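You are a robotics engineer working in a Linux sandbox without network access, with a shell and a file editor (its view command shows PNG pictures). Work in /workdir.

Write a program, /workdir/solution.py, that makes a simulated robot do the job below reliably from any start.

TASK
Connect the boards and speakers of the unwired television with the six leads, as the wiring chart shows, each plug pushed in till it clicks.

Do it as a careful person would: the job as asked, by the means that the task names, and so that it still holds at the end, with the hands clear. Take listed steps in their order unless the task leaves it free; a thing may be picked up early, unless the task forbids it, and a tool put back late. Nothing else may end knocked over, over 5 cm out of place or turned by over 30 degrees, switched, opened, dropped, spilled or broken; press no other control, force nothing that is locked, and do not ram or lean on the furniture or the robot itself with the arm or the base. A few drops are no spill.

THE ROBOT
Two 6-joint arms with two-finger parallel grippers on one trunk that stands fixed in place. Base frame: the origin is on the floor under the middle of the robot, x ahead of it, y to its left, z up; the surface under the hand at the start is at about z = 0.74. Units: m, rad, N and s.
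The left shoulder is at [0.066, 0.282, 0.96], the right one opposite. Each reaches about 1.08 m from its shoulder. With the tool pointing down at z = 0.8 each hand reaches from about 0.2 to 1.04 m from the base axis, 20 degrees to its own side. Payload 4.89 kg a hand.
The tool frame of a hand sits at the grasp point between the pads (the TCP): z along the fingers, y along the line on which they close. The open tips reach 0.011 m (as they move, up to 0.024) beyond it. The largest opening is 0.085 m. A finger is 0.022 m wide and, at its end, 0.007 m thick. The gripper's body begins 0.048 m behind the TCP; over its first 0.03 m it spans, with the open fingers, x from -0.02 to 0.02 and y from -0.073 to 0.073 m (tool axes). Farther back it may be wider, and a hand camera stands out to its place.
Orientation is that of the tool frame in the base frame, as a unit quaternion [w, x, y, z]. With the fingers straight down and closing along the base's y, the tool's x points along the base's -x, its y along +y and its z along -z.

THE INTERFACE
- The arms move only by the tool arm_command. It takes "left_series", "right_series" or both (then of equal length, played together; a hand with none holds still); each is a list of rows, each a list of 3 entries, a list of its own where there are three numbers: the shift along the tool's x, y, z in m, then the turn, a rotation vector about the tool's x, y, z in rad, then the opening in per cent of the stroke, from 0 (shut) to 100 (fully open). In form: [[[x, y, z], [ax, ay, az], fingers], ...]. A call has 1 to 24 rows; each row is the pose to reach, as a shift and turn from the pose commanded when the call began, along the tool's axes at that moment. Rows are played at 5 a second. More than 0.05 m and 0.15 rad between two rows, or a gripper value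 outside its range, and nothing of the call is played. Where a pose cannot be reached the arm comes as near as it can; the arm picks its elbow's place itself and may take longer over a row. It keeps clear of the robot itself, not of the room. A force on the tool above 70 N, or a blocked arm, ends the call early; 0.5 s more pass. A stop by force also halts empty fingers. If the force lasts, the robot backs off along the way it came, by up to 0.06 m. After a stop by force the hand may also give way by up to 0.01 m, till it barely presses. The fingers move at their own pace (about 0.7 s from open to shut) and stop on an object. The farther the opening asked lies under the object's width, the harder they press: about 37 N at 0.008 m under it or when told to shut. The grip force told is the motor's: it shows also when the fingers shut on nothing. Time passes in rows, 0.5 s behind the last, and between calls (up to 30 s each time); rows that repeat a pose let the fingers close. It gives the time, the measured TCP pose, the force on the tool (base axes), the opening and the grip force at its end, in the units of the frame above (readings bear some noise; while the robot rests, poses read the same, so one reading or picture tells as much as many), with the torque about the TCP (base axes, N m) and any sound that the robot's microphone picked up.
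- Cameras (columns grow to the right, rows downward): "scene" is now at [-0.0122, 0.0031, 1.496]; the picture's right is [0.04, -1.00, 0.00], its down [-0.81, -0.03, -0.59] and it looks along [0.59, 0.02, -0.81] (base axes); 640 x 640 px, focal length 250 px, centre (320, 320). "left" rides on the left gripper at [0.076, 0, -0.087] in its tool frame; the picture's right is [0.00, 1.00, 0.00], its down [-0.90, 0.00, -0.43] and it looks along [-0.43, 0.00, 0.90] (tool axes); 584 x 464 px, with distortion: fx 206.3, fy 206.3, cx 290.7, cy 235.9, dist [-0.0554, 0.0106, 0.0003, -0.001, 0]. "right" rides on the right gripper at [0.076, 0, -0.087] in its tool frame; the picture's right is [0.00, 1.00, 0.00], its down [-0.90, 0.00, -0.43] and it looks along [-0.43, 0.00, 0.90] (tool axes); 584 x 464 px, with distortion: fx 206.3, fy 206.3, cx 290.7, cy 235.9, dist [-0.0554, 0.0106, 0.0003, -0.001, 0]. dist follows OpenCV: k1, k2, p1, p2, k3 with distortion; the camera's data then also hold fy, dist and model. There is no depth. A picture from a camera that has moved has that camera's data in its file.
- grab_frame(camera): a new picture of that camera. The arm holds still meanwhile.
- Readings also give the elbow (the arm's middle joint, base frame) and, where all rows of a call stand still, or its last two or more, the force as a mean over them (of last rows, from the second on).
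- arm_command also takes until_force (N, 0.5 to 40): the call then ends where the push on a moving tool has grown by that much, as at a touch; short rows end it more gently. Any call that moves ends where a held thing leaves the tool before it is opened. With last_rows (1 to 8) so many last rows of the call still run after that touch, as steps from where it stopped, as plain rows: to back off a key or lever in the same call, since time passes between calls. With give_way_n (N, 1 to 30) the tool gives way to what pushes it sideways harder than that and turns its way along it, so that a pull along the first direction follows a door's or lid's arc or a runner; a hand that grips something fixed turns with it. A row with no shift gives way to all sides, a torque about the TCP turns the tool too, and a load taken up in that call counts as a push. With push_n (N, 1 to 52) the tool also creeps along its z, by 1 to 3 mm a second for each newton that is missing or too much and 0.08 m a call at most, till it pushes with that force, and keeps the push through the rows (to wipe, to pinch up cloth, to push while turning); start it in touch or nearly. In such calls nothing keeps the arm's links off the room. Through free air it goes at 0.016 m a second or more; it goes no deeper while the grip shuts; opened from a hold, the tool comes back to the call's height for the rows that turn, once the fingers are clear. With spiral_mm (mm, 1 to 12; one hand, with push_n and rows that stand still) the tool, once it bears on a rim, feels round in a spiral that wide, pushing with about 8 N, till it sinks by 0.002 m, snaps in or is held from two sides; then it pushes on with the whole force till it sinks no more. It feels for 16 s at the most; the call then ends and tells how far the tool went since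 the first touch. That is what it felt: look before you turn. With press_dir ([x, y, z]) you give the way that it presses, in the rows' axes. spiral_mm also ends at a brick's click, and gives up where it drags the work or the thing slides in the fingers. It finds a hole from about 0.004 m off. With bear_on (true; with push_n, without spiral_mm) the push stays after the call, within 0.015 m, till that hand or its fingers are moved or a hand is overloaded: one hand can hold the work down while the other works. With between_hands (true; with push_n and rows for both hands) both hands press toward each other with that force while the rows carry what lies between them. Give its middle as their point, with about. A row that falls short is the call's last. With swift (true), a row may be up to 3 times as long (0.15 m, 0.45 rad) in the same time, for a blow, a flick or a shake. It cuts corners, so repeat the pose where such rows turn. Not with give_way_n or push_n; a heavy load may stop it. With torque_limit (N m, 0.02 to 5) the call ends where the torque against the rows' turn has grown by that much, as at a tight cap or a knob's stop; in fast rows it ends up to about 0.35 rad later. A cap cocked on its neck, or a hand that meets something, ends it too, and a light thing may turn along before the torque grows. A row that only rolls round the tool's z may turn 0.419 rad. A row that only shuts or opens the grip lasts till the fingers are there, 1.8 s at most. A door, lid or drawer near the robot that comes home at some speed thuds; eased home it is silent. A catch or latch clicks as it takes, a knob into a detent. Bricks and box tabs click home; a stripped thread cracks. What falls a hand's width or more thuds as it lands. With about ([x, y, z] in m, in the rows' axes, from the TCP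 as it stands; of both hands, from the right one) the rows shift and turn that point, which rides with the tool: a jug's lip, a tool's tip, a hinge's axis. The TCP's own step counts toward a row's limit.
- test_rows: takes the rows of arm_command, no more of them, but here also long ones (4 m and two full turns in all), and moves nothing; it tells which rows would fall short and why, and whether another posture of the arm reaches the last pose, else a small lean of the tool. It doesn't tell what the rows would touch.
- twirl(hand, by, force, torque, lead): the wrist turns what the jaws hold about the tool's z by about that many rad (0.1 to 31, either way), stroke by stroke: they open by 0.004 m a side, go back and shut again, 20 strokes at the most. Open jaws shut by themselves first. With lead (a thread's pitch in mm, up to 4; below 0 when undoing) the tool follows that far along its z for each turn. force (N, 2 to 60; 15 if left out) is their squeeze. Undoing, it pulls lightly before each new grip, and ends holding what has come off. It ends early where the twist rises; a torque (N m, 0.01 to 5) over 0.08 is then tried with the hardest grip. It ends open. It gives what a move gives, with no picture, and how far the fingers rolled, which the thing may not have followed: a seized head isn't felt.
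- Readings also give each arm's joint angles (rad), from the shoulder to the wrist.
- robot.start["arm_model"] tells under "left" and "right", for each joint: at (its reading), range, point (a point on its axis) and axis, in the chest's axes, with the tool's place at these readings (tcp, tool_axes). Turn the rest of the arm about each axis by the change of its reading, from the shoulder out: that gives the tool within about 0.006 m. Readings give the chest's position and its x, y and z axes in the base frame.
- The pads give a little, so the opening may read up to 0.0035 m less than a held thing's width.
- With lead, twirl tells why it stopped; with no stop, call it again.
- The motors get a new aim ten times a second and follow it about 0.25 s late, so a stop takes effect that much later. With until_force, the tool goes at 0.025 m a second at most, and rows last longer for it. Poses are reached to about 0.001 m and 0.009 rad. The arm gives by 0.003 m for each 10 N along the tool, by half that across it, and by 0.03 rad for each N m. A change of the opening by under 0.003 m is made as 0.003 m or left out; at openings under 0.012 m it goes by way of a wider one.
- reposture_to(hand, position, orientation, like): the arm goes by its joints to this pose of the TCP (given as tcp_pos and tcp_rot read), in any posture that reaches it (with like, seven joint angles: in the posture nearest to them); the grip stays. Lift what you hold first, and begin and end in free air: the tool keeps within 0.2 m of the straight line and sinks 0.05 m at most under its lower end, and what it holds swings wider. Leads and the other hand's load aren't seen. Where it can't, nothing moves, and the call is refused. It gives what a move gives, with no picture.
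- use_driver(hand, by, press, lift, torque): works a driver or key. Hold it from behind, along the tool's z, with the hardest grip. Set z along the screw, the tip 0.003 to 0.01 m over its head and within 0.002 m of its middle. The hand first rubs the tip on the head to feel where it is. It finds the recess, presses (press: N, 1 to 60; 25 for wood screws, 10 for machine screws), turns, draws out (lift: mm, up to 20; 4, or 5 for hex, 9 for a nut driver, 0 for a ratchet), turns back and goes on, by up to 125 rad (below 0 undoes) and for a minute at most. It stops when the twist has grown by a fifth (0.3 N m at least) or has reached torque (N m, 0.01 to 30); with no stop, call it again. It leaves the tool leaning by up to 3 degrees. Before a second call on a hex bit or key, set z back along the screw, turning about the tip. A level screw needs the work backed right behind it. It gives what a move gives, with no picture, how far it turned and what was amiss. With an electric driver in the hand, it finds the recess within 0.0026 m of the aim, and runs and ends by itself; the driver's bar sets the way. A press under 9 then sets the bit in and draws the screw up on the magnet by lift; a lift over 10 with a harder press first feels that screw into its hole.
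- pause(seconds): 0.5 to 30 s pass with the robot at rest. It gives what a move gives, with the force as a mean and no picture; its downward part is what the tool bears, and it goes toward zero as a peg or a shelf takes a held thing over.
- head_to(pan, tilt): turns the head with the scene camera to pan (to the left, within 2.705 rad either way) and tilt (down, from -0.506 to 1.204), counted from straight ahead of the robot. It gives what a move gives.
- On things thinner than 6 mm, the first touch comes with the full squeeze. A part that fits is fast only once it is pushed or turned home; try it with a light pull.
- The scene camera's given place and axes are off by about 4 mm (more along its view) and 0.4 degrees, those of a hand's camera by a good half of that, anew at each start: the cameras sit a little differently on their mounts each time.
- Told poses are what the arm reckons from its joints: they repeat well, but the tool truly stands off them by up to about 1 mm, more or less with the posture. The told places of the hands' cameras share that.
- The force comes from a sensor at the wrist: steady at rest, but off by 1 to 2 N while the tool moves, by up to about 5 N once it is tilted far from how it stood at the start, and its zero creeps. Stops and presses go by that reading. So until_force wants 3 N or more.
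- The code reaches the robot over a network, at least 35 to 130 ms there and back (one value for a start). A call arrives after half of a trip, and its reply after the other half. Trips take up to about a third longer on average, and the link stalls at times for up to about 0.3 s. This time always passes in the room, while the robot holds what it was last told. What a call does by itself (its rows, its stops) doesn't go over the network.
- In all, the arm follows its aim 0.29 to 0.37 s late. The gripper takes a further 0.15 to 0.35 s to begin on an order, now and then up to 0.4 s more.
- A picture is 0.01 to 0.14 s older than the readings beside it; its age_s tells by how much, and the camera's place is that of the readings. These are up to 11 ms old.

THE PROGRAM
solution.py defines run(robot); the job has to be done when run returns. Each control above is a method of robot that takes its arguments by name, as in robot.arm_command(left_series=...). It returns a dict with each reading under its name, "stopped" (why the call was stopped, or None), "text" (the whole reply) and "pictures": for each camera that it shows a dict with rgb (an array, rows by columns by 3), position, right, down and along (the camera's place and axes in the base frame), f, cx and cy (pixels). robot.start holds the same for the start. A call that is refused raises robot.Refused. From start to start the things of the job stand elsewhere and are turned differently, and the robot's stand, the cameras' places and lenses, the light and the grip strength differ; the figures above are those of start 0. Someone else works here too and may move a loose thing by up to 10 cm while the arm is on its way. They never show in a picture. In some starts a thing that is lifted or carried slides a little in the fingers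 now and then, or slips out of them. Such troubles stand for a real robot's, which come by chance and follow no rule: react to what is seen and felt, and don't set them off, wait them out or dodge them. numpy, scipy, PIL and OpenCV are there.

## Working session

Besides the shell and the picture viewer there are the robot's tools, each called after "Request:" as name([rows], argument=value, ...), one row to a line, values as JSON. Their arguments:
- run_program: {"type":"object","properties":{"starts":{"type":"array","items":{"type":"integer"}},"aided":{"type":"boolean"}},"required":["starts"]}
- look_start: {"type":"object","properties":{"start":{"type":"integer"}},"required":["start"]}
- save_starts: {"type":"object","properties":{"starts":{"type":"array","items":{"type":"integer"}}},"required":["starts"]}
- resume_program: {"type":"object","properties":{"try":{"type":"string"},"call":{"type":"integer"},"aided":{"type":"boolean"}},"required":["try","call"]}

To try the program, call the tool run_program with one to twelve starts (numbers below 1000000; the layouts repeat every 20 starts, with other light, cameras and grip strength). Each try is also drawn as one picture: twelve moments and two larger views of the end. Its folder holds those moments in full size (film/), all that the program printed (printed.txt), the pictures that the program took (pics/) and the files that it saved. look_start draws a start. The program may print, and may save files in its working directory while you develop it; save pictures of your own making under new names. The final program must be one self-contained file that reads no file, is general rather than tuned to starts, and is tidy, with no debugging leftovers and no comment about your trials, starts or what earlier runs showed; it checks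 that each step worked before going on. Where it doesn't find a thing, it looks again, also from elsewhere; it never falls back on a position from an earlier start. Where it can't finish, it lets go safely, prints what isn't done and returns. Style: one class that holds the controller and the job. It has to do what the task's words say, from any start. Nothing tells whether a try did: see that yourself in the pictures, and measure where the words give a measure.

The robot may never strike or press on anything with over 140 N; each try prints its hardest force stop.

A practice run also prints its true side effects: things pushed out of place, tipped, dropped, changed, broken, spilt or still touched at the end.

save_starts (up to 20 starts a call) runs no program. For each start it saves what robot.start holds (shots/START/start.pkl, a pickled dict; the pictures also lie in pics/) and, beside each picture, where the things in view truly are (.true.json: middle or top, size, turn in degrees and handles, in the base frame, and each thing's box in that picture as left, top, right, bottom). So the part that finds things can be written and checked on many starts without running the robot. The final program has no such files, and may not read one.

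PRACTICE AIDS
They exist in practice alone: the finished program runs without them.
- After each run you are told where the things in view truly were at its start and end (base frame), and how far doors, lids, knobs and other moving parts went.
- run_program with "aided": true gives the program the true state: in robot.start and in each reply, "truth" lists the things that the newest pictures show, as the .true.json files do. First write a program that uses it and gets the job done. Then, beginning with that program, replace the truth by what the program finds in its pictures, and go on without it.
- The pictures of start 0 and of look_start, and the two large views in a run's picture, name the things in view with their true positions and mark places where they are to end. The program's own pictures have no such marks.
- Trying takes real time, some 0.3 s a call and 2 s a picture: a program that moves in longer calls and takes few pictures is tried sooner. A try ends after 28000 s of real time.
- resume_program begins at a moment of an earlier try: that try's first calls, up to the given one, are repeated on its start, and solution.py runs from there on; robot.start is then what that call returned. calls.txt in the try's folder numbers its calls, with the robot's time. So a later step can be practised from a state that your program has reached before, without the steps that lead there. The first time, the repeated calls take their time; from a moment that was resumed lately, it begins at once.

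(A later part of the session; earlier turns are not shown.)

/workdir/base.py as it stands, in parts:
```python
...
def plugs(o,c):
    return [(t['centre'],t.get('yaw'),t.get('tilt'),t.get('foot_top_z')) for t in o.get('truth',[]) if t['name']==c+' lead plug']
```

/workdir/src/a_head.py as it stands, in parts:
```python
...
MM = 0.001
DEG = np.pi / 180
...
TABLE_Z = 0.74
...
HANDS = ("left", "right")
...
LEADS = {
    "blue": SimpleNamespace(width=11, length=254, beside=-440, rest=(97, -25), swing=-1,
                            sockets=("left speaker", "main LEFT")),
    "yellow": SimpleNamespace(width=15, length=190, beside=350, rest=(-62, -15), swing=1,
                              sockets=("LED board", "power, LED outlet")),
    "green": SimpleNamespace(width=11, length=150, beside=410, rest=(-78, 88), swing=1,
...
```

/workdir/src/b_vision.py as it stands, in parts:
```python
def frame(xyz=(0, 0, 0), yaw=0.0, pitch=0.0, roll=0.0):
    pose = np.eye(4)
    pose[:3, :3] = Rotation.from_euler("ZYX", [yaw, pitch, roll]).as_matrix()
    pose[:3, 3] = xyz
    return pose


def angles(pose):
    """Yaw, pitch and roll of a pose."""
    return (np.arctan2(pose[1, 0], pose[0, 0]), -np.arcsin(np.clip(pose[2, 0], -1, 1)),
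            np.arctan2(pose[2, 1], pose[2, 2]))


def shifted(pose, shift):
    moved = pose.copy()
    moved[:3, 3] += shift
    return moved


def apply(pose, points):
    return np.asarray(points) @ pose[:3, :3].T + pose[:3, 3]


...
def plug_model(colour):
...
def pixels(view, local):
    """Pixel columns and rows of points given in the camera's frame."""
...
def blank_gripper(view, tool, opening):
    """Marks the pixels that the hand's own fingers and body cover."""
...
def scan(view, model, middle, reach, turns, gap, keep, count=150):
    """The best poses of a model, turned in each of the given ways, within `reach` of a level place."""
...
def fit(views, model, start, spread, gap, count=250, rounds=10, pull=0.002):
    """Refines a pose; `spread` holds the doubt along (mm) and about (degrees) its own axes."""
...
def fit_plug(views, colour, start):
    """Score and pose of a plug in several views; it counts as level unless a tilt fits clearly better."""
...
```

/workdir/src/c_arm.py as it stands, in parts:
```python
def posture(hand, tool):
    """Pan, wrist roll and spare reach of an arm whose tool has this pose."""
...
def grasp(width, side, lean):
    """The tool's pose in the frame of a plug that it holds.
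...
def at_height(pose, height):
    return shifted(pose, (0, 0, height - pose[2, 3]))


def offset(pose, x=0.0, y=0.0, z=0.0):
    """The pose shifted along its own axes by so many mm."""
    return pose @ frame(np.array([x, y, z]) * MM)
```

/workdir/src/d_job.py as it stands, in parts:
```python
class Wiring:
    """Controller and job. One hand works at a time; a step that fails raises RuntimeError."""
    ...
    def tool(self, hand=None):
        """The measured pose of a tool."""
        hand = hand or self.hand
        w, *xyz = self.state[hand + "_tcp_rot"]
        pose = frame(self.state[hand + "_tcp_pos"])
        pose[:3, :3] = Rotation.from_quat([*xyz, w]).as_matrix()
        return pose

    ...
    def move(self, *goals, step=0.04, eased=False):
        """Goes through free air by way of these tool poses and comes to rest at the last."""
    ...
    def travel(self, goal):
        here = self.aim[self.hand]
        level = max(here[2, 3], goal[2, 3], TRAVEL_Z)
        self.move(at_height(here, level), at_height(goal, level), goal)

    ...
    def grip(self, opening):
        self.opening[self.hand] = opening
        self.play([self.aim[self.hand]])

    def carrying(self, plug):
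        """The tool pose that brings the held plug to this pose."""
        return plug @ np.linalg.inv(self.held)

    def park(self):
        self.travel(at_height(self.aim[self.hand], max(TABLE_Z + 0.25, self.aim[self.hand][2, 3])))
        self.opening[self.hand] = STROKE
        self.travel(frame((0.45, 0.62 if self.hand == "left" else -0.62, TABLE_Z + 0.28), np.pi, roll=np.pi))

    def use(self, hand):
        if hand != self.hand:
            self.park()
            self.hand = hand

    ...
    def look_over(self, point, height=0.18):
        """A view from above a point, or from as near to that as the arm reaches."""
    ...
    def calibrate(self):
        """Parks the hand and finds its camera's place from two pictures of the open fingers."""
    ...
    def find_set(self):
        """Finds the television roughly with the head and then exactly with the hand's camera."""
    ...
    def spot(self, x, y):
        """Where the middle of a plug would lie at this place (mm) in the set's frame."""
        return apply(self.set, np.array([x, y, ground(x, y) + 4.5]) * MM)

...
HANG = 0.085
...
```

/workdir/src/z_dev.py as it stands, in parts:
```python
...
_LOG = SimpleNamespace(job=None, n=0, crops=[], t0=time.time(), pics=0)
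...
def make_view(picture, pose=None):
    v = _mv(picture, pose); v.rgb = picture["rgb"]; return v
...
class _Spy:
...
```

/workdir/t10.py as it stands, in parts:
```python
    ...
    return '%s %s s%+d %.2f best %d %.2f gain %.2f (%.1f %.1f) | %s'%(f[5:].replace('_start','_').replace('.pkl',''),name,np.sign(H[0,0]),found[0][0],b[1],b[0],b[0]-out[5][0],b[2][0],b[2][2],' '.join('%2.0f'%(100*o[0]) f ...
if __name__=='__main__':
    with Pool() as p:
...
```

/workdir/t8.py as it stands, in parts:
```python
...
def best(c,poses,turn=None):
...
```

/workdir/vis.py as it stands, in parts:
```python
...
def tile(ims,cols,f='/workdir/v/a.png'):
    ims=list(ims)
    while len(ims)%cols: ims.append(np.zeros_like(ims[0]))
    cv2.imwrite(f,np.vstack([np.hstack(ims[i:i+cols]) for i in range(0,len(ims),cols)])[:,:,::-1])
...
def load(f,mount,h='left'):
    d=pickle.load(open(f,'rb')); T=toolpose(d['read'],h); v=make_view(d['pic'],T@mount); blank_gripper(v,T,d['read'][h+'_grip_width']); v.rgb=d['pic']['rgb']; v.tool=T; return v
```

View /workdir/v/a.png

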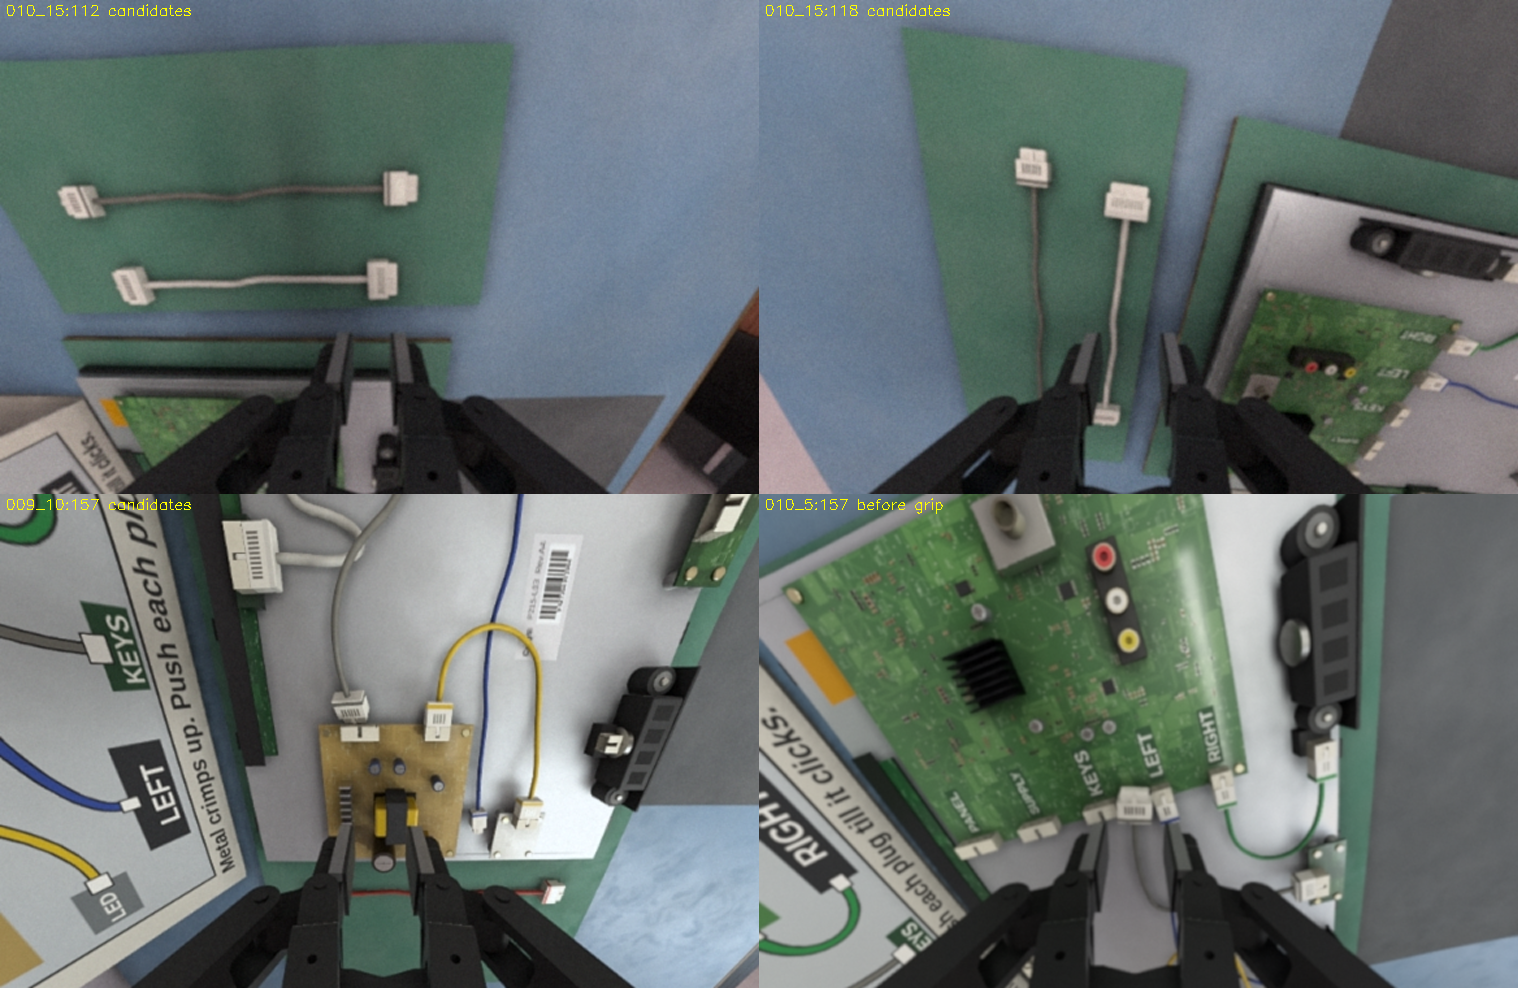

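```bash
cd /workdir; cp -r src src_010; cat > src/y_collect.py <<'E'

def run(robot):
    import random
    job = _LOG.job = Wiring(_Spy(robot))
    globals()["note"] = lambda *a: None
    rng = np.random.default_rng(int(abs(robot.start["left_tcp_pos"][0]) * 1e4 + abs(robot.start["right_tcp_pos"][1]) * 1e5))
    for job.hand in reversed(HANDS):
        job.calibrate()
    job.find_set()
    known = {}
    data = []
    def shot(tag):
        o = job.robot.grab_frame(camera=job.hand)
        pic = o["pictures"][job.hand]
        data.append(dict(tag=tag, pic={k: v for k, v in pic.items()}, tool=job.tool(), mount=job.mount[job.hand], opening=job.state[job.hand + "_grip_width"], truth=o["truth"], set=job.set, hand=job.hand))
        return o["truth"]
    def truth():
        return job.robot.grab_frame(camera="scene")["truth"]
    job.look = lambda: None
    job.park()
    T = truth()
    spots = [(-280, 130), (-280, -130), (0, 20), (30, 150), (30, -140), None]
    rng.shuffle(order := list(range(6)))
    for colour, k in zip(("red", "yellow", "green", "white", "grey", "blue"), order):
        try:
            P = sorted((t for t in T if t["name"] == colour + " lead plug"), key=lambda t: t["centre"][0])
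            if not P: continue
            plug = offset(frame(P[0]["centre"], np.pi + P[0]["yaw"] * DEG), 4)
            hand = "left" if LEADS[colour].beside > 0 else "right"
            hold = grasp(LEADS[colour].width, 1, 0.0)
            if abs(posture(hand, plug @ hold)[1]) > 2.9: hold = grasp(LEADS[colour].width, -1, 0.0)
            job.use(hand)
            job.opening[hand] = LEADS[colour].width * MM + 0.012
            job.travel(shifted(plug @ hold, (0, 0, 0.024)))
            job.move(shifted(plug @ hold, (0, 0, 0.0015)), step=0.006)
            job.grip(0); job.held = np.linalg.inv(hold)
            length = (LEADS[colour].length + 20) * MM
            drop = np.sqrt(length ** 2 - HANG ** 2) * 0.95
            lift = [job.carrying(plug @ frame((share * (HANG - length), 0, up * drop))) for share, up in ((0, 0.15), (0.1, 0.45), (0.45, 0.8), (1, 1))]
            if spots[k] is None:
                job.move(*lift[:rng.integers(2, 5)], step=0.02)
            else:
                job.move(*lift, step=0.02)
                high = TABLE_Z + 0.095 + length
                job.move(at_height(job.aim[hand], high), step=0.02)
                for _ in range(50):
                    yaw = rng.uniform(-np.pi, np.pi) if spots[k][0] > -200 else rng.choice([-1, 1]) * np.pi / 2
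                    goal = job.carrying(at_height(frame(job.spot(*spots[k]), yaw) @ frame((0.05, 0, 0)), high))
                    if abs(posture(hand, goal)[1]) < 2.8: break
                job.move(goal, step=0.035)
                if rng.random() < 0.5:
                    job.move(shifted(goal, (0, 0, -rng.uniform(0.03, 0.12))), step=0.02)
            job.grip(0.05); job.held = None
        except (RuntimeError, robot.Refused) as e:
            print("x", colour, e)
    job.opening[job.hand] = 0.03
    job.park()
    job.opening = dict.fromkeys(HANDS, 0.03)
    T = [t for t in truth() if t["name"].endswith("lead plug")]
    for n, t in enumerate(sorted(T, key=lambda t: t["centre"][1])):
        c = np.array(t["centre"])
        if c[2] < 0.7: continue
        try:
            job.use(max(HANDS, key=lambda hand: posture(hand, frame(c, roll=np.pi))[2] + 0.03 * (hand == job.hand)))
            job.opening[job.hand] = 0.03
            job.look_over(c + np.r_[rng.uniform(-0.055, 0.055, 2), 0]); shot((n, t, 0))
            a = rng.uniform(0, 7)
            for i in (1, 2):
                job.look_over(c + 0.04 * np.array([np.cos(a + 2.4 * i), np.sin(a + 2.4 * i), 0]), 0.17 if i == 1 else 0.15); shot((n, t, i))
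        except (RuntimeError, robot.Refused) as e:
            print("x", t["name"], e)
    pickle.dump(data, open("data.pkl", "wb"))
    print(len(data))
E
cat src/a_head.py src/b_vision.py src/c_arm.py src/d_job.py src/z_dev.py src/y_collect.py > solution.py; python3 -c "import solution"
```

```text
(no output)
```

Request:
run_program(starts=[20,23,25,27,30,34], aided=true)

```text
start 20: the program ran to its end; ended at 236 s after 116 calls; force stops 1, the hardest at 70 N; side effects: leads chart is still touched; picture: runs/011_start20/film.png
truly, at the start (base frame, m): white lead middle [0.678, -0.199, 0.751]; white lead plug middle [0.584, -0.194, 0.752], turned -2.0 degrees; white lead plug middle [0.772, -0.203, 0.752], turned 176.0 degrees; red lead middle [0.64, 0.42, 0.751]; red lead plug middle [0.523, 0.42, 0.752], turned 0.0 degrees; red lead plug middle [0.757, 0.42, 0.752], turned -180.0 degrees; yellow lead middle [0.64, 0.48, 0.751]; yellow lead plug middle [0.536, 0.48, 0.752], turned 5.0 degrees; yellow lead plug middle [0.744, 0.48, 0.752], turned 175.0 degrees; grey lead middle [0.675, -0.258, 0.751]; grey lead plug middle [0.568, -0.253, 0.752], turned -5.0 degrees; grey lead plug middle [0.781, -0.264, 0.752], turned 179.0 degrees; blue lead middle [0.672, -0.313, 0.75]; blue lead plug middle [0.536, -0.307, 0.752], turned -9.0 degrees; green lead middle [0.64, 0.54, 0.751]; green lead plug middle [0.556, 0.54, 0.752], turned 1.0 degrees
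truly, at the end (base frame, m): white lead middle [0.669, -0.197, 0.751]; white lead plug middle [0.576, -0.19, 0.752], turned 0.0 degrees; white lead plug middle [0.763, -0.203, 0.752], turned 175.0 degrees; red lead middle [0.71, 0.23, 0.772]; red lead plug middle [0.787, 0.316, 0.769], turned -133.0 degrees; red lead plug middle [0.632, 0.144, 0.768], turned 51.0 degrees; yellow lead middle [0.383, 0.056, 0.743]; yellow lead plug middle [0.424, 0.152, 0.745], turned -115.0 degrees; yellow lead plug middle [0.346, -0.041, 0.744], turned -116.0 degrees; grey lead middle [0.68, 0.227, 0.773]; grey lead plug middle [0.786, 0.233, 0.772], turned -171.0 degrees; blue lead middle [0.675, 0.009, 0.776]; blue lead plug middle [0.765, -0.093, 0.77], turned -145.0 degrees; wiring chart middle [0.954, 0.139, 0.873], turned -90.0 degrees; wiring board middle [0.64, 0.22, 0.744], turned -90.0 degrees; unwired television middle [0.65, 0.13, 0.773], turned -90.0 degrees
   ! None ['heard: thud, thud']
   ! None ['heard: thud, thud']
   ! None ['heard: thud, thud']
   ! None ['heard: thud']
   ! stopped in row 6 (right hand): the force on the tool passed its limit at 70 N (the readings are from after the stop); the commanded pose is now the measured one []
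x blue lead plug stopped in row 6 (right hand): the force on the tool passed its limit at 70 N (the readings are from after the stop); the commanded pose is now the measured one
   ! stopped in row 3 (left hand): the held thing left the tool; the commanded pose is now the measured one []
x red lead plug stopped in row 3 (left hand): the held thing left the tool; the commanded pose is now the measured one
26

start 23: the program ran to its end; ended at 252 s after 125 calls; force stops 0; side effects: none; picture: runs/011_start23/film.png
truly, at the start (base frame, m): white lead middle [0.777, -0.188, 0.751]; white lead plug middle [0.683, -0.184, 0.752], turned -2.0 degrees; white lead plug middle [0.871, -0.192, 0.752], turned 177.0 degrees; red lead middle [0.74, 0.42, 0.751]; red lead plug middle [0.623, 0.42, 0.752], turned 0.0 degrees; red lead plug middle [0.857, 0.42, 0.752], turned -180.0 degrees; yellow lead middle [0.74, 0.48, 0.751]; yellow lead plug middle [0.636, 0.48, 0.752], turned 5.0 degrees; yellow lead plug middle [0.844, 0.48, 0.752], turned 175.0 degrees; grey lead middle [0.774, -0.248, 0.751]; grey lead plug middle [0.668, -0.244, 0.752], turned -5.0 degrees; grey lead plug middle [0.881, -0.252, 0.752], turned 179.0 degrees; blue lead middle [0.772, -0.303, 0.75]; blue lead plug middle [0.635, -0.297, 0.752], turned -8.0 degrees; blue lead plug middle [0.908, -0.309, 0.752], turned 177.0 degrees; green lead middle [0.74, 0.54, 0.751]
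truly, at the end (base frame, m): white lead middle [0.773, -0.025, 0.782]; white lead plug middle [0.77, -0.116, 0.767], turned 90.0 degrees; white lead plug middle [0.777, 0.067, 0.769], turned -92.0 degrees; red lead middle [0.425, 0.325, 0.743]; red lead plug middle [0.366, 0.425, 0.745], turned -62.0 degrees; red lead plug middle [0.49, 0.228, 0.744], turned 129.0 degrees; yellow lead middle [0.698, 0.07, 0.779]; yellow lead plug middle [0.648, -0.019, 0.77], turned 64.0 degrees; grey lead middle [0.461, 0.082, 0.743]; grey lead plug middle [0.455, 0.188, 0.745], turned -84.0 degrees; grey lead plug middle [0.457, -0.025, 0.744], turned 56.0 degrees; blue lead middle [0.56, 0.254, 0.749]; blue lead plug middle [0.524, 0.383, 0.745], turned -7.0 degrees; blue lead plug middle [0.597, 0.122, 0.753], turned 12.0 degrees; green lead plug middle [0.656, 0.54, 0.752], turned 1.0 degrees; wiring board middle [0.74, 0.22, 0.744], turned -90.0 degrees
   ! None ['heard: thud, thud']
   ! None ['heard: thud']
   ! None ['heard: thud']
   ! None ['heard: thud, thud']
30

start 25: the program ran to its end; ended at 267 s after 133 calls; force stops 0; side effects: none; picture: runs/011_start25/film.png
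truly, at the start (base frame, m): white lead middle [0.746, -0.155, 0.751]; white lead plug middle [0.652, -0.158, 0.752], turned 2.0 degrees; white lead plug middle [0.84, -0.152, 0.752], turned -179.0 degrees; red lead middle [0.74, 0.47, 0.751]; red lead plug middle [0.623, 0.47, 0.752], turned 0.0 degrees; red lead plug middle [0.857, 0.47, 0.752], turned -180.0 degrees; yellow lead middle [0.74, 0.53, 0.751]; yellow lead plug middle [0.636, 0.53, 0.752], turned 5.0 degrees; yellow lead plug middle [0.844, 0.53, 0.752], turned 175.0 degrees; grey lead middle [0.747, -0.215, 0.751]; grey lead plug middle [0.641, -0.218, 0.752], turned -1.0 degrees; grey lead plug middle [0.854, -0.212, 0.752], turned -177.0 degrees; blue lead middle [0.749, -0.27, 0.75]; blue lead plug middle [0.612, -0.274, 0.752], turned -4.0 degrees; blue lead plug middle [0.885, -0.266, 0.752], turned -179.0 degrees; green lead middle [0.74, 0.59, 0.751]
truly, at the end (base frame, m): white lead middle [0.583, 0.207, 0.76]; white lead plug middle [0.634, 0.28, 0.79], turned 90.0 degrees; white lead plug middle [0.532, 0.13, 0.745], turned 59.0 degrees; red lead middle [0.773, 0.165, 0.77]; red lead plug middle [0.837, 0.068, 0.778], turned 125.0 degrees; yellow lead middle [0.717, 0.538, 0.751]; yellow lead plug middle [0.613, 0.543, 0.752], turned 0.0 degrees; yellow lead plug middle [0.821, 0.532, 0.752], turned 171.0 degrees; grey lead middle [0.805, -0.028, 0.778]; grey lead plug middle [0.762, 0.067, 0.779], turned -65.0 degrees; blue lead middle [0.46, 0.206, 0.743]; green lead middle [0.47, 0.135, 0.744]; yellow cloth middle [0.72, 0.784, 0.76], its own corners [[0.627, 0.853, 0.741], [0.662, 0.752, 0.741], [0.783, 0.689, 0.741], [0.713, 0.87, 0.758]], 22% lying open; wiring board middle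 [0.74, 0.27, 0.744], turned -90.0 degrees
   ! None ['heard: thud, thud']
   ! None ['heard: thud']
   ! None ['heard: thud, thud']
   ! None ['heard: thud']
   ! None ['heard: thud']
30

start 27: the program ran to its end; ended at 234 s after 115 calls; force stops 0; side effects: leads left a on the floor; picture: runs/011_start27/film.png
truly, at the start (base frame, m): white lead middle [0.688, -0.243, 0.751]; white lead plug middle [0.593, -0.245, 0.752], turned 1.0 degrees; white lead plug middle [0.782, -0.242, 0.752], turned 180.0 degrees; red lead middle [0.69, 0.37, 0.751]; red lead plug middle [0.573, 0.37, 0.752], turned 0.0 degrees; red lead plug middle [0.807, 0.37, 0.752], turned -180.0 degrees; yellow lead middle [0.69, 0.43, 0.751]; yellow lead plug middle [0.586, 0.43, 0.752], turned 5.0 degrees; yellow lead plug middle [0.794, 0.43, 0.752], turned 175.0 degrees; grey lead middle [0.689, -0.303, 0.751]; grey lead plug middle [0.582, -0.305, 0.752], turned -1.0 degrees; grey lead plug middle [0.795, -0.301, 0.752], turned -178.0 degrees; blue lead middle [0.689, -0.358, 0.75]; blue lead plug middle [0.553, -0.36, 0.752], turned -5.0 degrees; blue lead plug middle [0.826, -0.356, 0.752], turned -180.0 degrees; green lead middle [0.69, 0.49, 0.751]
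truly, at the end (base frame, m): white lead middle [0.691, 0.1, 0.772]; white lead plug middle [0.605, 0.139, 0.769], turned -24.0 degrees; white lead plug middle [0.775, 0.059, 0.769], turned 153.0 degrees; red lead middle [0.694, -0.091, 0.784]; red lead plug middle [0.604, -0.162, 0.769], turned 55.0 degrees; red lead plug middle [0.787, -0.023, 0.779], turned -146.0 degrees; yellow lead middle [0.686, 0.184, 0.767]; yellow lead plug middle [0.702, 0.082, 0.769], turned 99.0 degrees; yellow lead plug middle [0.671, 0.287, 0.768], turned -82.0 degrees; grey lead middle [0.419, -0.068, 0.743]; grey lead plug middle [0.391, -0.17, 0.745], turned 75.0 degrees; grey lead plug middle [0.448, 0.035, 0.744], turned -107.0 degrees; green lead middle [0.69, 0.49, 0.751]; green lead plug middle [0.606, 0.49, 0.752], turned 2.0 degrees; green lead plug middle [0.774, 0.49, 0.752], turned 178.0 degrees; wiring board middle [0.69, 0.17, 0.744], turned -90.0 degrees
   ! None ['heard: thud']
   ! None ['heard: thud, thud']
   ! None ['heard: thud']
   ! None ['heard: thud']
   ! None ['heard: thud']
   ! None ['heard: thud, thud']
24

start 30: the program ran to its end; ended at 278 s after 131 calls; force stops 0; side effects: none; picture: runs/011_start30/film.png
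truly, at the start (base frame, m): white lead middle [0.802, -0.106, 0.751]; white lead plug middle [0.708, -0.108, 0.752], turned 1.0 degrees; white lead plug middle [0.896, -0.105, 0.752], turned 180.0 degrees; red lead middle [0.79, 0.52, 0.751]; red lead plug middle [0.673, 0.52, 0.752], turned 0.0 degrees; red lead plug middle [0.907, 0.52, 0.752], turned -180.0 degrees; yellow lead middle [0.79, 0.58, 0.751]; yellow lead plug middle [0.686, 0.58, 0.752], turned 5.0 degrees; yellow lead plug middle [0.894, 0.58, 0.752], turned 175.0 degrees; grey lead middle [0.803, -0.166, 0.751]; grey lead plug middle [0.696, -0.168, 0.752], turned -1.0 degrees; grey lead plug middle [0.91, -0.165, 0.752], turned -178.0 degrees; blue lead middle [0.804, -0.221, 0.75]; blue lead plug middle [0.667, -0.223, 0.752], turned -5.0 degrees; blue lead plug middle [0.94, -0.219, 0.752], turned 180.0 degrees; green lead middle [0.79, 0.64, 0.751]
truly, at the end (base frame, m): white lead middle [0.503, 0.111, 0.743]; white lead plug middle [0.515, 0.205, 0.745], turned -98.0 degrees; white lead plug middle [0.491, 0.018, 0.744], turned 81.0 degrees; red lead middle [0.489, 0.403, 0.743]; red lead plug middle [0.568, 0.317, 0.744], turned 136.0 degrees; yellow lead middle [0.766, 0.587, 0.751]; yellow lead plug middle [0.871, 0.589, 0.752], turned -175.0 degrees; grey lead middle [0.811, -0.035, 0.77]; grey lead plug middle [0.819, -0.14, 0.754], turned 94.0 degrees; grey lead plug middle [0.801, 0.07, 0.778], turned -83.0 degrees; blue lead middle [0.667, 0.246, 0.782]; wiring chart middle [1.072, 0.292, 0.873], turned -90.0 degrees; wiring board middle [0.79, 0.32, 0.744], turned -90.0 degrees; yellow cloth middle [0.77, 0.834, 0.76], its own corners [[0.677, 0.903, 0.741], [0.712, 0.802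, 0.741], [0.833, 0.739, 0.741], [0.763, 0.92, 0.758]], 22% lying open; unwired television middle [0.8, 0.23, 0.773], turned -90.0 degrees
   ! None ['heard: thud']
   ! None ['heard: thud']
   ! None ['heard: thud, thud']
   ! None ['heard: thud, thud']
   ! None ['heard: thud']
   ! None ['heard: thud']
30

start 34: the program ran to its end; ended at 236 s after 120 calls; force stops 0; side effects: none; picture: runs/011_start34/film.png
truly, at the start (base frame, m): white lead middle [0.618, -0.101, 0.751]; white lead plug middle [0.524, -0.1, 0.752], turned -1.0 degrees; white lead plug middle [0.713, -0.103, 0.752], turned 178.0 degrees; red lead middle [0.64, 0.52, 0.751]; red lead plug middle [0.523, 0.52, 0.752], turned 0.0 degrees; red lead plug middle [0.757, 0.52, 0.752], turned -180.0 degrees; yellow lead middle [0.64, 0.58, 0.751]; yellow lead plug middle [0.536, 0.58, 0.752], turned 5.0 degrees; yellow lead plug middle [0.744, 0.58, 0.752], turned 175.0 degrees; grey lead middle [0.617, -0.161, 0.751]; grey lead plug middle [0.511, -0.159, 0.752], turned -3.0 degrees; grey lead plug middle [0.724, -0.163, 0.752], turned -180.0 degrees; blue lead middle [0.616, -0.216, 0.75]; blue lead plug middle [0.48, -0.214, 0.752], turned -7.0 degrees; blue lead plug middle [0.753, -0.219, 0.752], turned 178.0 degrees; green lead middle [0.64, 0.64, 0.751]
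truly, at the end (base frame, m): white lead middle [0.363, 0.338, 0.743]; white lead plug middle [0.364, 0.432, 0.745], turned -90.0 degrees; white lead plug middle [0.363, 0.243, 0.744], turned 108.0 degrees; red lead middle [0.675, 0.393, 0.78]; red lead plug middle [0.74, 0.298, 0.769], turned 123.0 degrees; red lead plug middle [0.61, 0.485, 0.762], turned -91.0 degrees; yellow lead middle [0.653, 0.305, 0.771]; yellow lead plug middle [0.651, 0.408, 0.779], turned -92.0 degrees; grey lead middle [0.369, 0.194, 0.748]; grey lead plug middle [0.381, 0.3, 0.745], turned -99.0 degrees; grey lead plug middle [0.361, 0.088, 0.745], turned 87.0 degrees; blue lead middle [0.603, -0.22, 0.75]; blue lead plug middle [0.467, -0.216, 0.752], turned -4.0 degrees; blue lead plug middle [0.74, -0.219, 0.752], turned -178.0 degrees; green lead middle [0.64, 0.64, 0.751]; green lead plug middle [0.556, 0.64, 0.752], turned 1.0 degrees
   ! None ['heard: thud']
   ! None ['heard: thud, thud']
   ! None ['heard: thud']
30
```

```bash
cd /workdir; cat > ds.py <<'E'
from vis import *
def dataset(pattern='runs/011_start*/data.pkl'):
    out=[]
    for f in sorted(glob.glob(pattern)):
        D=pickle.load(open(f,'rb')); groups={}
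        for d in D:
            v=make_view(d['pic'],d['tool']@d['mount']); blank_gripper(v,d['tool'],d['opening']); v.rgb=d['pic']['rgb']; v.tool=d['tool']; v.truth=d['truth']
            groups.setdefault(d['tag'][0],SimpleNamespace(t=d['tag'][1],views=[],set=d['set'],colour=d['tag'][1]['name'].split()[0],run=f[5:].split('/')[0])).views.append(v)
        out+=[g for g in groups.values() if len(g.views)==3]
    return out
def crop0(v,c,half=24,sc=3):
    u=np.int32(np.ravel(pixels(v,apply(np.linalg.inv(v.pose),[c]))))-half
    return cv2.warpAffine(v.rgb,np.float32([[sc,0,-(u[0]-0.5)*sc-0.5],[0,sc,-(u[1]-0.5)*sc-0.5]]),(2*half*sc,)*2,flags=cv2.INTER_CUBIC)
if __name__=='__main__':
    G=dataset(); ims=[]
    for i,g in enumerate(G):
        o=crop0(g.views[2],g.t['centre'],26,3); cv2.putText(o,'%d %s t%d h%d'%(i,g.colour[:3],g.t['tilt'],1000*np.diff(g.t['foot_top_z'])[0]+.5),(2,11),0,0.42,(255,0,255),1); ims.append(o)
    tile(ims,10); print(len(G))
E
python3 ds.py; python3 - <<'E'
import pickle
D=pickle.load(open('/workdir/runs/011_start30/data.pkl','rb'))
for d in D:
  for t in d['truth']:
    if 'chart' in t['name'] or 'tele' in t['name']: print(t); break
  else: continue
  break
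print({t['name'] for d in D for t in d['truth']})
print([t for d in D for t in d['truth'] if 'chart' in t['name']][:1])
E
```

```text
56
{'name': 'unwired television', 'centre': [0.8, 0.23, 0.773], 'size': [0.49, 0.295, 0.05], 'yaw': -90.0, 'tilt': 0, 'foot_top_z': [0.748, 0.798]}
{'white lead', 'red lead', 'green lead', 'white lead plug', 'grey lead', 'lead board', 'yellow lead', 'blue lead plug', 'yellow cloth', 'yellow lead plug', 'red lead plug', 'wiring chart', 'blue lead', 'wiring board', 'unwired television', 'green lead plug', 'grey lead plug'}
[{'name': 'wiring chart', 'centre': [1.072, 0.292, 0.873], 'size': [0.42, 0.193, 0.265], 'yaw': -90.0, 'tilt': 0, 'foot_top_z': [0.74, 1.005]}]
```

View /workdir/v/a.png

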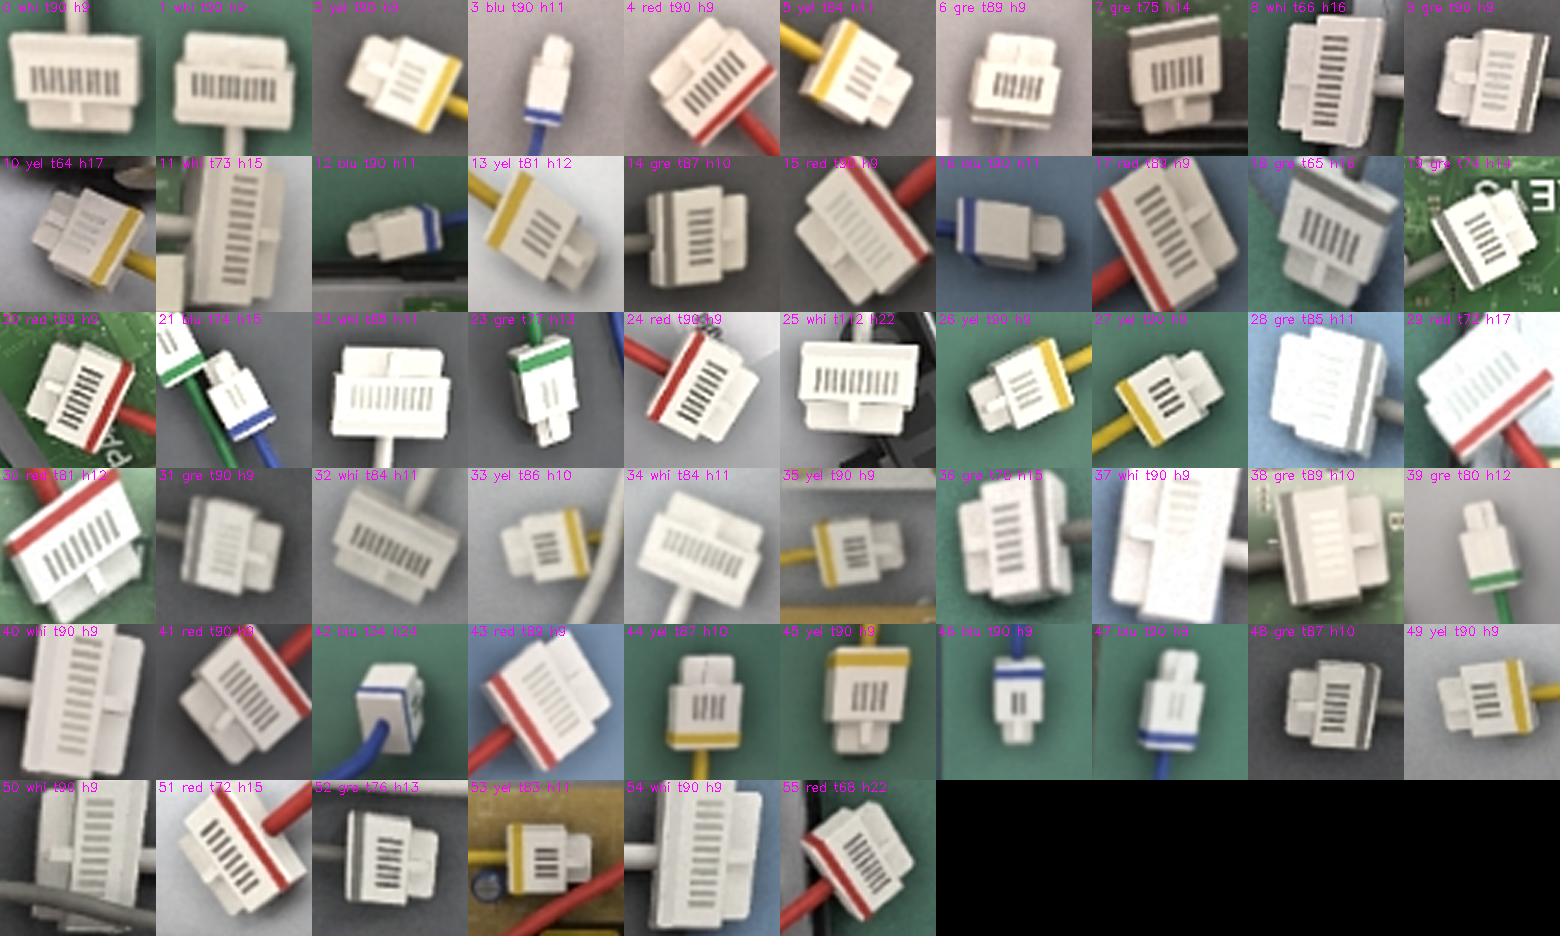

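```bash
cd /workdir; cat > t11.py <<'E'
from ds import *
from multiprocessing import Pool
G=dataset()
def label(i):
    g=G[i]; t=g.t; m=plug_model(g.colour); best=[]
    h=np.diff(t['foot_top_z'])[0]
    for yaw in (0,180):
      for roll in ((0,90,-90) if g.colour=='blue' else (0,)):
        P=offset(frame(t['centre'],(t['yaw']+yaw)*DEG,(90-t['tilt'])*DEG,roll*DEG),4.1)
        for dy in ((0,) if roll==0 else (0,90)):
            Q=offset(frame(t['centre'],(t['yaw']+yaw+dy)*DEG,(90-t['tilt'])*DEG,roll*DEG),4.1)
            s,Q=fit(g.views,m,Q,(1.2,1.2,1.5,5,2,3),2.2*MM); best.append((s,Q))
    return max(best,key=lambda e:e[0])
if __name__=='__main__':
    with Pool() as p: L=p.map(label,range(len(G)))
    pickle.dump(L,open('labels.pkl','wb'))
    for i,(g,(s,P)) in enumerate(zip(G,L)):
        print(i,g.colour[:4],'%.2f'%s,np.round((offset(P,-4.1)[:3,3]-g.t['centre'])/MM).astype(int),np.round(np.array(angles(P))/DEG).astype(int),int(g.t['yaw']),end=' | ' if i%3<2 else '\n')
E
time python3 t11.py
```

```text
0 whit 0.53 [0 0 3] [-4  0 -2] 175 | 1 whit 0.50 [-1  0  3] [176   1   0] 0 | 2 yell 0.42 [0 0 3] [-111    1    2] -116
3 blue 0.33 [ 0  1 -1] [169  -1  85] -100 | 4 red 0.38 [-1  0 -1] [-132    0    0] 51 | 5 yell 0.38 [ 0  0 -2] [64  7 -3] -115
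6 grey 0.26 [ 0  0 -1] [174   2   2] -6 | 7 grey 0.42 [-1  1 -2] [ 9 16  0] -171 | 8 whit 0.46 [ 0  1 -2] [-92  24   1] 90
9 grey 0.10 [0 2 0] [60  0  7] 56 | 10 yell 0.26 [ 0  1 -2] [-116   28    4] 64 | 11 whit 0.43 [ 0 -1 -1] [88 17  0] -92
12 blue 0.43 [-1  0 -1] [-79   1 -93] 12 | 13 yell 0.32 [ 0 -1 -1] [57  9  1] -125 | 14 grey 0.43 [ 0 -1 -2] [97  4  1] -84
15 red 0.37 [0 0 0] [-53   0   2] 129 | 16 blue 0.44 [-1 -1 -2] [ 83   0 -86] -7 | 17 red 0.40 [-1  0 -2] [119   2   1] -62
18 grey 0.39 [ 0  0 -1] [-64  27   2] 115 | 19 grey 0.41 [ 0  0 -2] [115  18   2] -65 | 20 red 0.40 [ 1  0 -2] [-55   1   2] 125
21 blue 0.41 [ 1  0 -1] [-89  18  -2] 91 | 22 whit 0.47 [ 1  0 -1] [-122    5   -1] 59 | 23 gree 0.42 [ 1  0 -1] [79 14 -1] -101
24 red 0.42 [ 0 -1 -1] [121   0  -1] 122 | 25 whit 0.09 [ 1  0 -1] [ 83 -24  -6] 90 | 26 yell 0.43 [0 0 0] [-3  1  0] 171
27 yell 0.43 [ 0  0 -1] [178   1   2] 0 | 28 grey 0.34 [ 0 -1 -1] [-105    6    1] 75 | 29 red 0.29 [-1 -2 -1] [-137   19    3] 55
30 red 0.38 [ 0  0 -2] [34 10  1] -146 | 31 grey 0.29 [0 0 0] [75  0 -2] -107 | 32 whit 0.25 [ 0 -1 -1] [-26   6   1] 153
33 yell 0.22 [ 0 -1 -1] [-82   5   4] 99 | 34 whit 0.27 [ 0 -1 -1] [155   7   2] -24 | 35 yell 0.28 [ 0  0 -1] [98  0 -2] -82
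36 grey 0.41 [-1  0  1] [-85  21   0] 94 | 37 whit 0.45 [ 0 -1  3] [-97   0   0] 81 | 38 grey 0.39 [-1  1 -1] [98  2  1] -83
39 gree 0.28 [ 0  1 -1] [-168   11    4] 11 | 40 whit 0.50 [-1  0 -1] [82  0  0] -98 | 41 red 0.34 [-1  1  0] [-45   0   1] 136
42 blue 0.24 [-1  0 -2] [171  57  84] -93 | 43 red 0.30 [-1  1 -1] [130   3   2] -50 | 44 yell 0.46 [ 0  1 -2] [-178    3   -1] 2
45 yell 0.42 [-1  1 -2] [2 0 0] -175 | 46 blue 0.40 [ 0  0 -1] [ 1  0 -1] -178 | 47 blue 0.43 [-1  0 -1] [177   0  90] -4
48 grey 0.41 [-1  1 -1] [-93   4   1] 87 | 49 yell 0.26 [-1  1  0] [-84   1   4] -77 | 50 whit 0.30 [0 1 0] [-86  -1  -1] 108
51 red 0.38 [-1  0  0] [-58  20   0] 123 | 52 grey 0.39 [ 0  0 -1] [81 15 -2] -99 | 53 yell 0.38 [ 0  0 -1] [87  8  0] -92
54 whit 0.54 [-1  0 -1] [89  1 -2] -90 | 55 red -0.04 [ 0  2 -2] [88 23 -1] -91 | 
real	0m54.815s
user	1m13.890s
sys	0m19.860s
```

```bash
cd /workdir; cat > t12.py <<'E'
# mine false candidates
from ds import *
from multiprocessing import Pool
G=dataset()
def mine(i):
    g=G[i]; v=g.views[0]; rng=np.random.default_rng(i); out=[]
    middle=v.pose[:3,3]-(0,0,0.18)
    turns=[frame(yaw=y*DEG) for y in range(0,360,12)]
    for colour in [g.colour]+list(rng.choice([c for c in ('white','grey') if c!=g.colour],1))+list(rng.choice([c for c in ('blue','green','yellow','red') if c!=g.colour],1)):
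        m=plug_model(colour); c=np.array(g.t['centre'])
        found=[fit([v],m,P,(1,1,0,0,0,6),2.2*MM) for _,P in scan(v,m,c,0.05,turns,2.5*MM,5)]
        found.sort(key=lambda e:-e[0]); n=0
        for s,P in found:
            true=[t for t in v.truth if t['name']==colour+' lead plug' and np.linalg.norm(t['centre']-offset(P,-4)[:3,3])<0.005]
            if true: continue
            views=g.views[:2]; ray=(v.pose-P)[:3,3]
            P=max((fit(views,m,shifted(P,ray*up*MM/ray[2]),(1,1,2,0,0,4),2.5*MM,count=120,rounds=5) for up in(-14,-7,0,7,14)),key=lambda e:e[0])[1]
            s2,P=fit_plug(views,colour,P)
            near=[(round(np.linalg.norm(t['centre']-offset(P,-4)[:3,3])/MM),t['name']) for t in v.truth if t['name'].endswith('plug')]
            out.append((i,str(colour),s,s2,P,min(near,default=(999,'')))); n+=1
            if n==2: break
    return out
if __name__=='__main__':
    with Pool(2) as p: R=sum(p.map(mine,range(len(G))),[])
    pickle.dump(R,open('neg.pkl','wb'))
E
OMP_NUM_THREADS=1 OPENBLAS_NUM_THREADS=1 timeout 570 python3 t12.py; python3 - <<'E'
import pickle
R=pickle.load(open('/workdir/neg.pkl','rb')); R.sort(key=lambda r:-r[3]); print(len(R))
for r in R[:25]: print(r[0],r[1],'%.2f %.2f'%r[2:4],r[5])
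print('away from plugs')
for r in [r for r in R if r[5][0]>20][:10]: print(r[0],r[1],'%.2f %.2f'%r[2:4],r[5])
E
```

```text
336
24 red 0.18 0.41 (1, 'red lead plug')
14 white 0.26 0.37 (1, 'red lead plug')
30 white 0.21 0.34 (3, 'red lead plug')
14 grey 0.30 0.33 (1, 'red lead plug')
54 grey 0.30 0.31 (4, 'white lead plug')
17 grey 0.27 0.31 (4, 'red lead plug')
15 grey 0.27 0.30 (1, 'red lead plug')
6 green 0.21 0.29 (45, 'grey lead plug')
54 grey 0.23 0.28 (6, 'white lead plug')
24 white 0.29 0.27 (2, 'red lead plug')
21 blue 0.21 0.26 (3, 'green lead plug')
0 grey 0.29 0.26 (3, 'white lead plug')
50 grey 0.25 0.26 (5, 'white lead plug')
3 green 0.22 0.25 (60, 'blue lead plug')
9 green 0.22 0.25 (4, 'grey lead plug')
9 white 0.23 0.25 (4, 'grey lead plug')
22 grey 0.18 0.25 (2, 'white lead plug')
9 green 0.25 0.25 (4, 'grey lead plug')
1 white 0.17 0.24 (28, 'white lead plug')
38 blue 0.25 0.24 (6, 'grey lead plug')
41 grey 0.21 0.24 (2, 'red lead plug')
22 white 0.18 0.24 (47, 'white lead plug')
25 grey 0.19 0.24 (2, 'white lead plug')
32 white 0.16 0.24 (35, 'red lead plug')
11 white 0.25 0.24 (29, 'white lead plug')
away from plugs
6 green 0.21 0.29 (45, 'grey lead plug')
3 green 0.22 0.25 (60, 'blue lead plug')
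1 white 0.17 0.24 (28, 'white lead plug')
22 white 0.18 0.24 (47, 'white lead plug')
32 white 0.16 0.24 (35, 'red lead plug')
11 white 0.25 0.24 (29, 'white lead plug')
7 white 0.21 0.23 (63, 'grey lead plug')
49 green 0.14 0.22 (49, 'yellow lead plug')
11 white 0.24 0.21 (30, 'white lead plug')
19 white 0.19 0.21 (43, 'grey lead plug')
```

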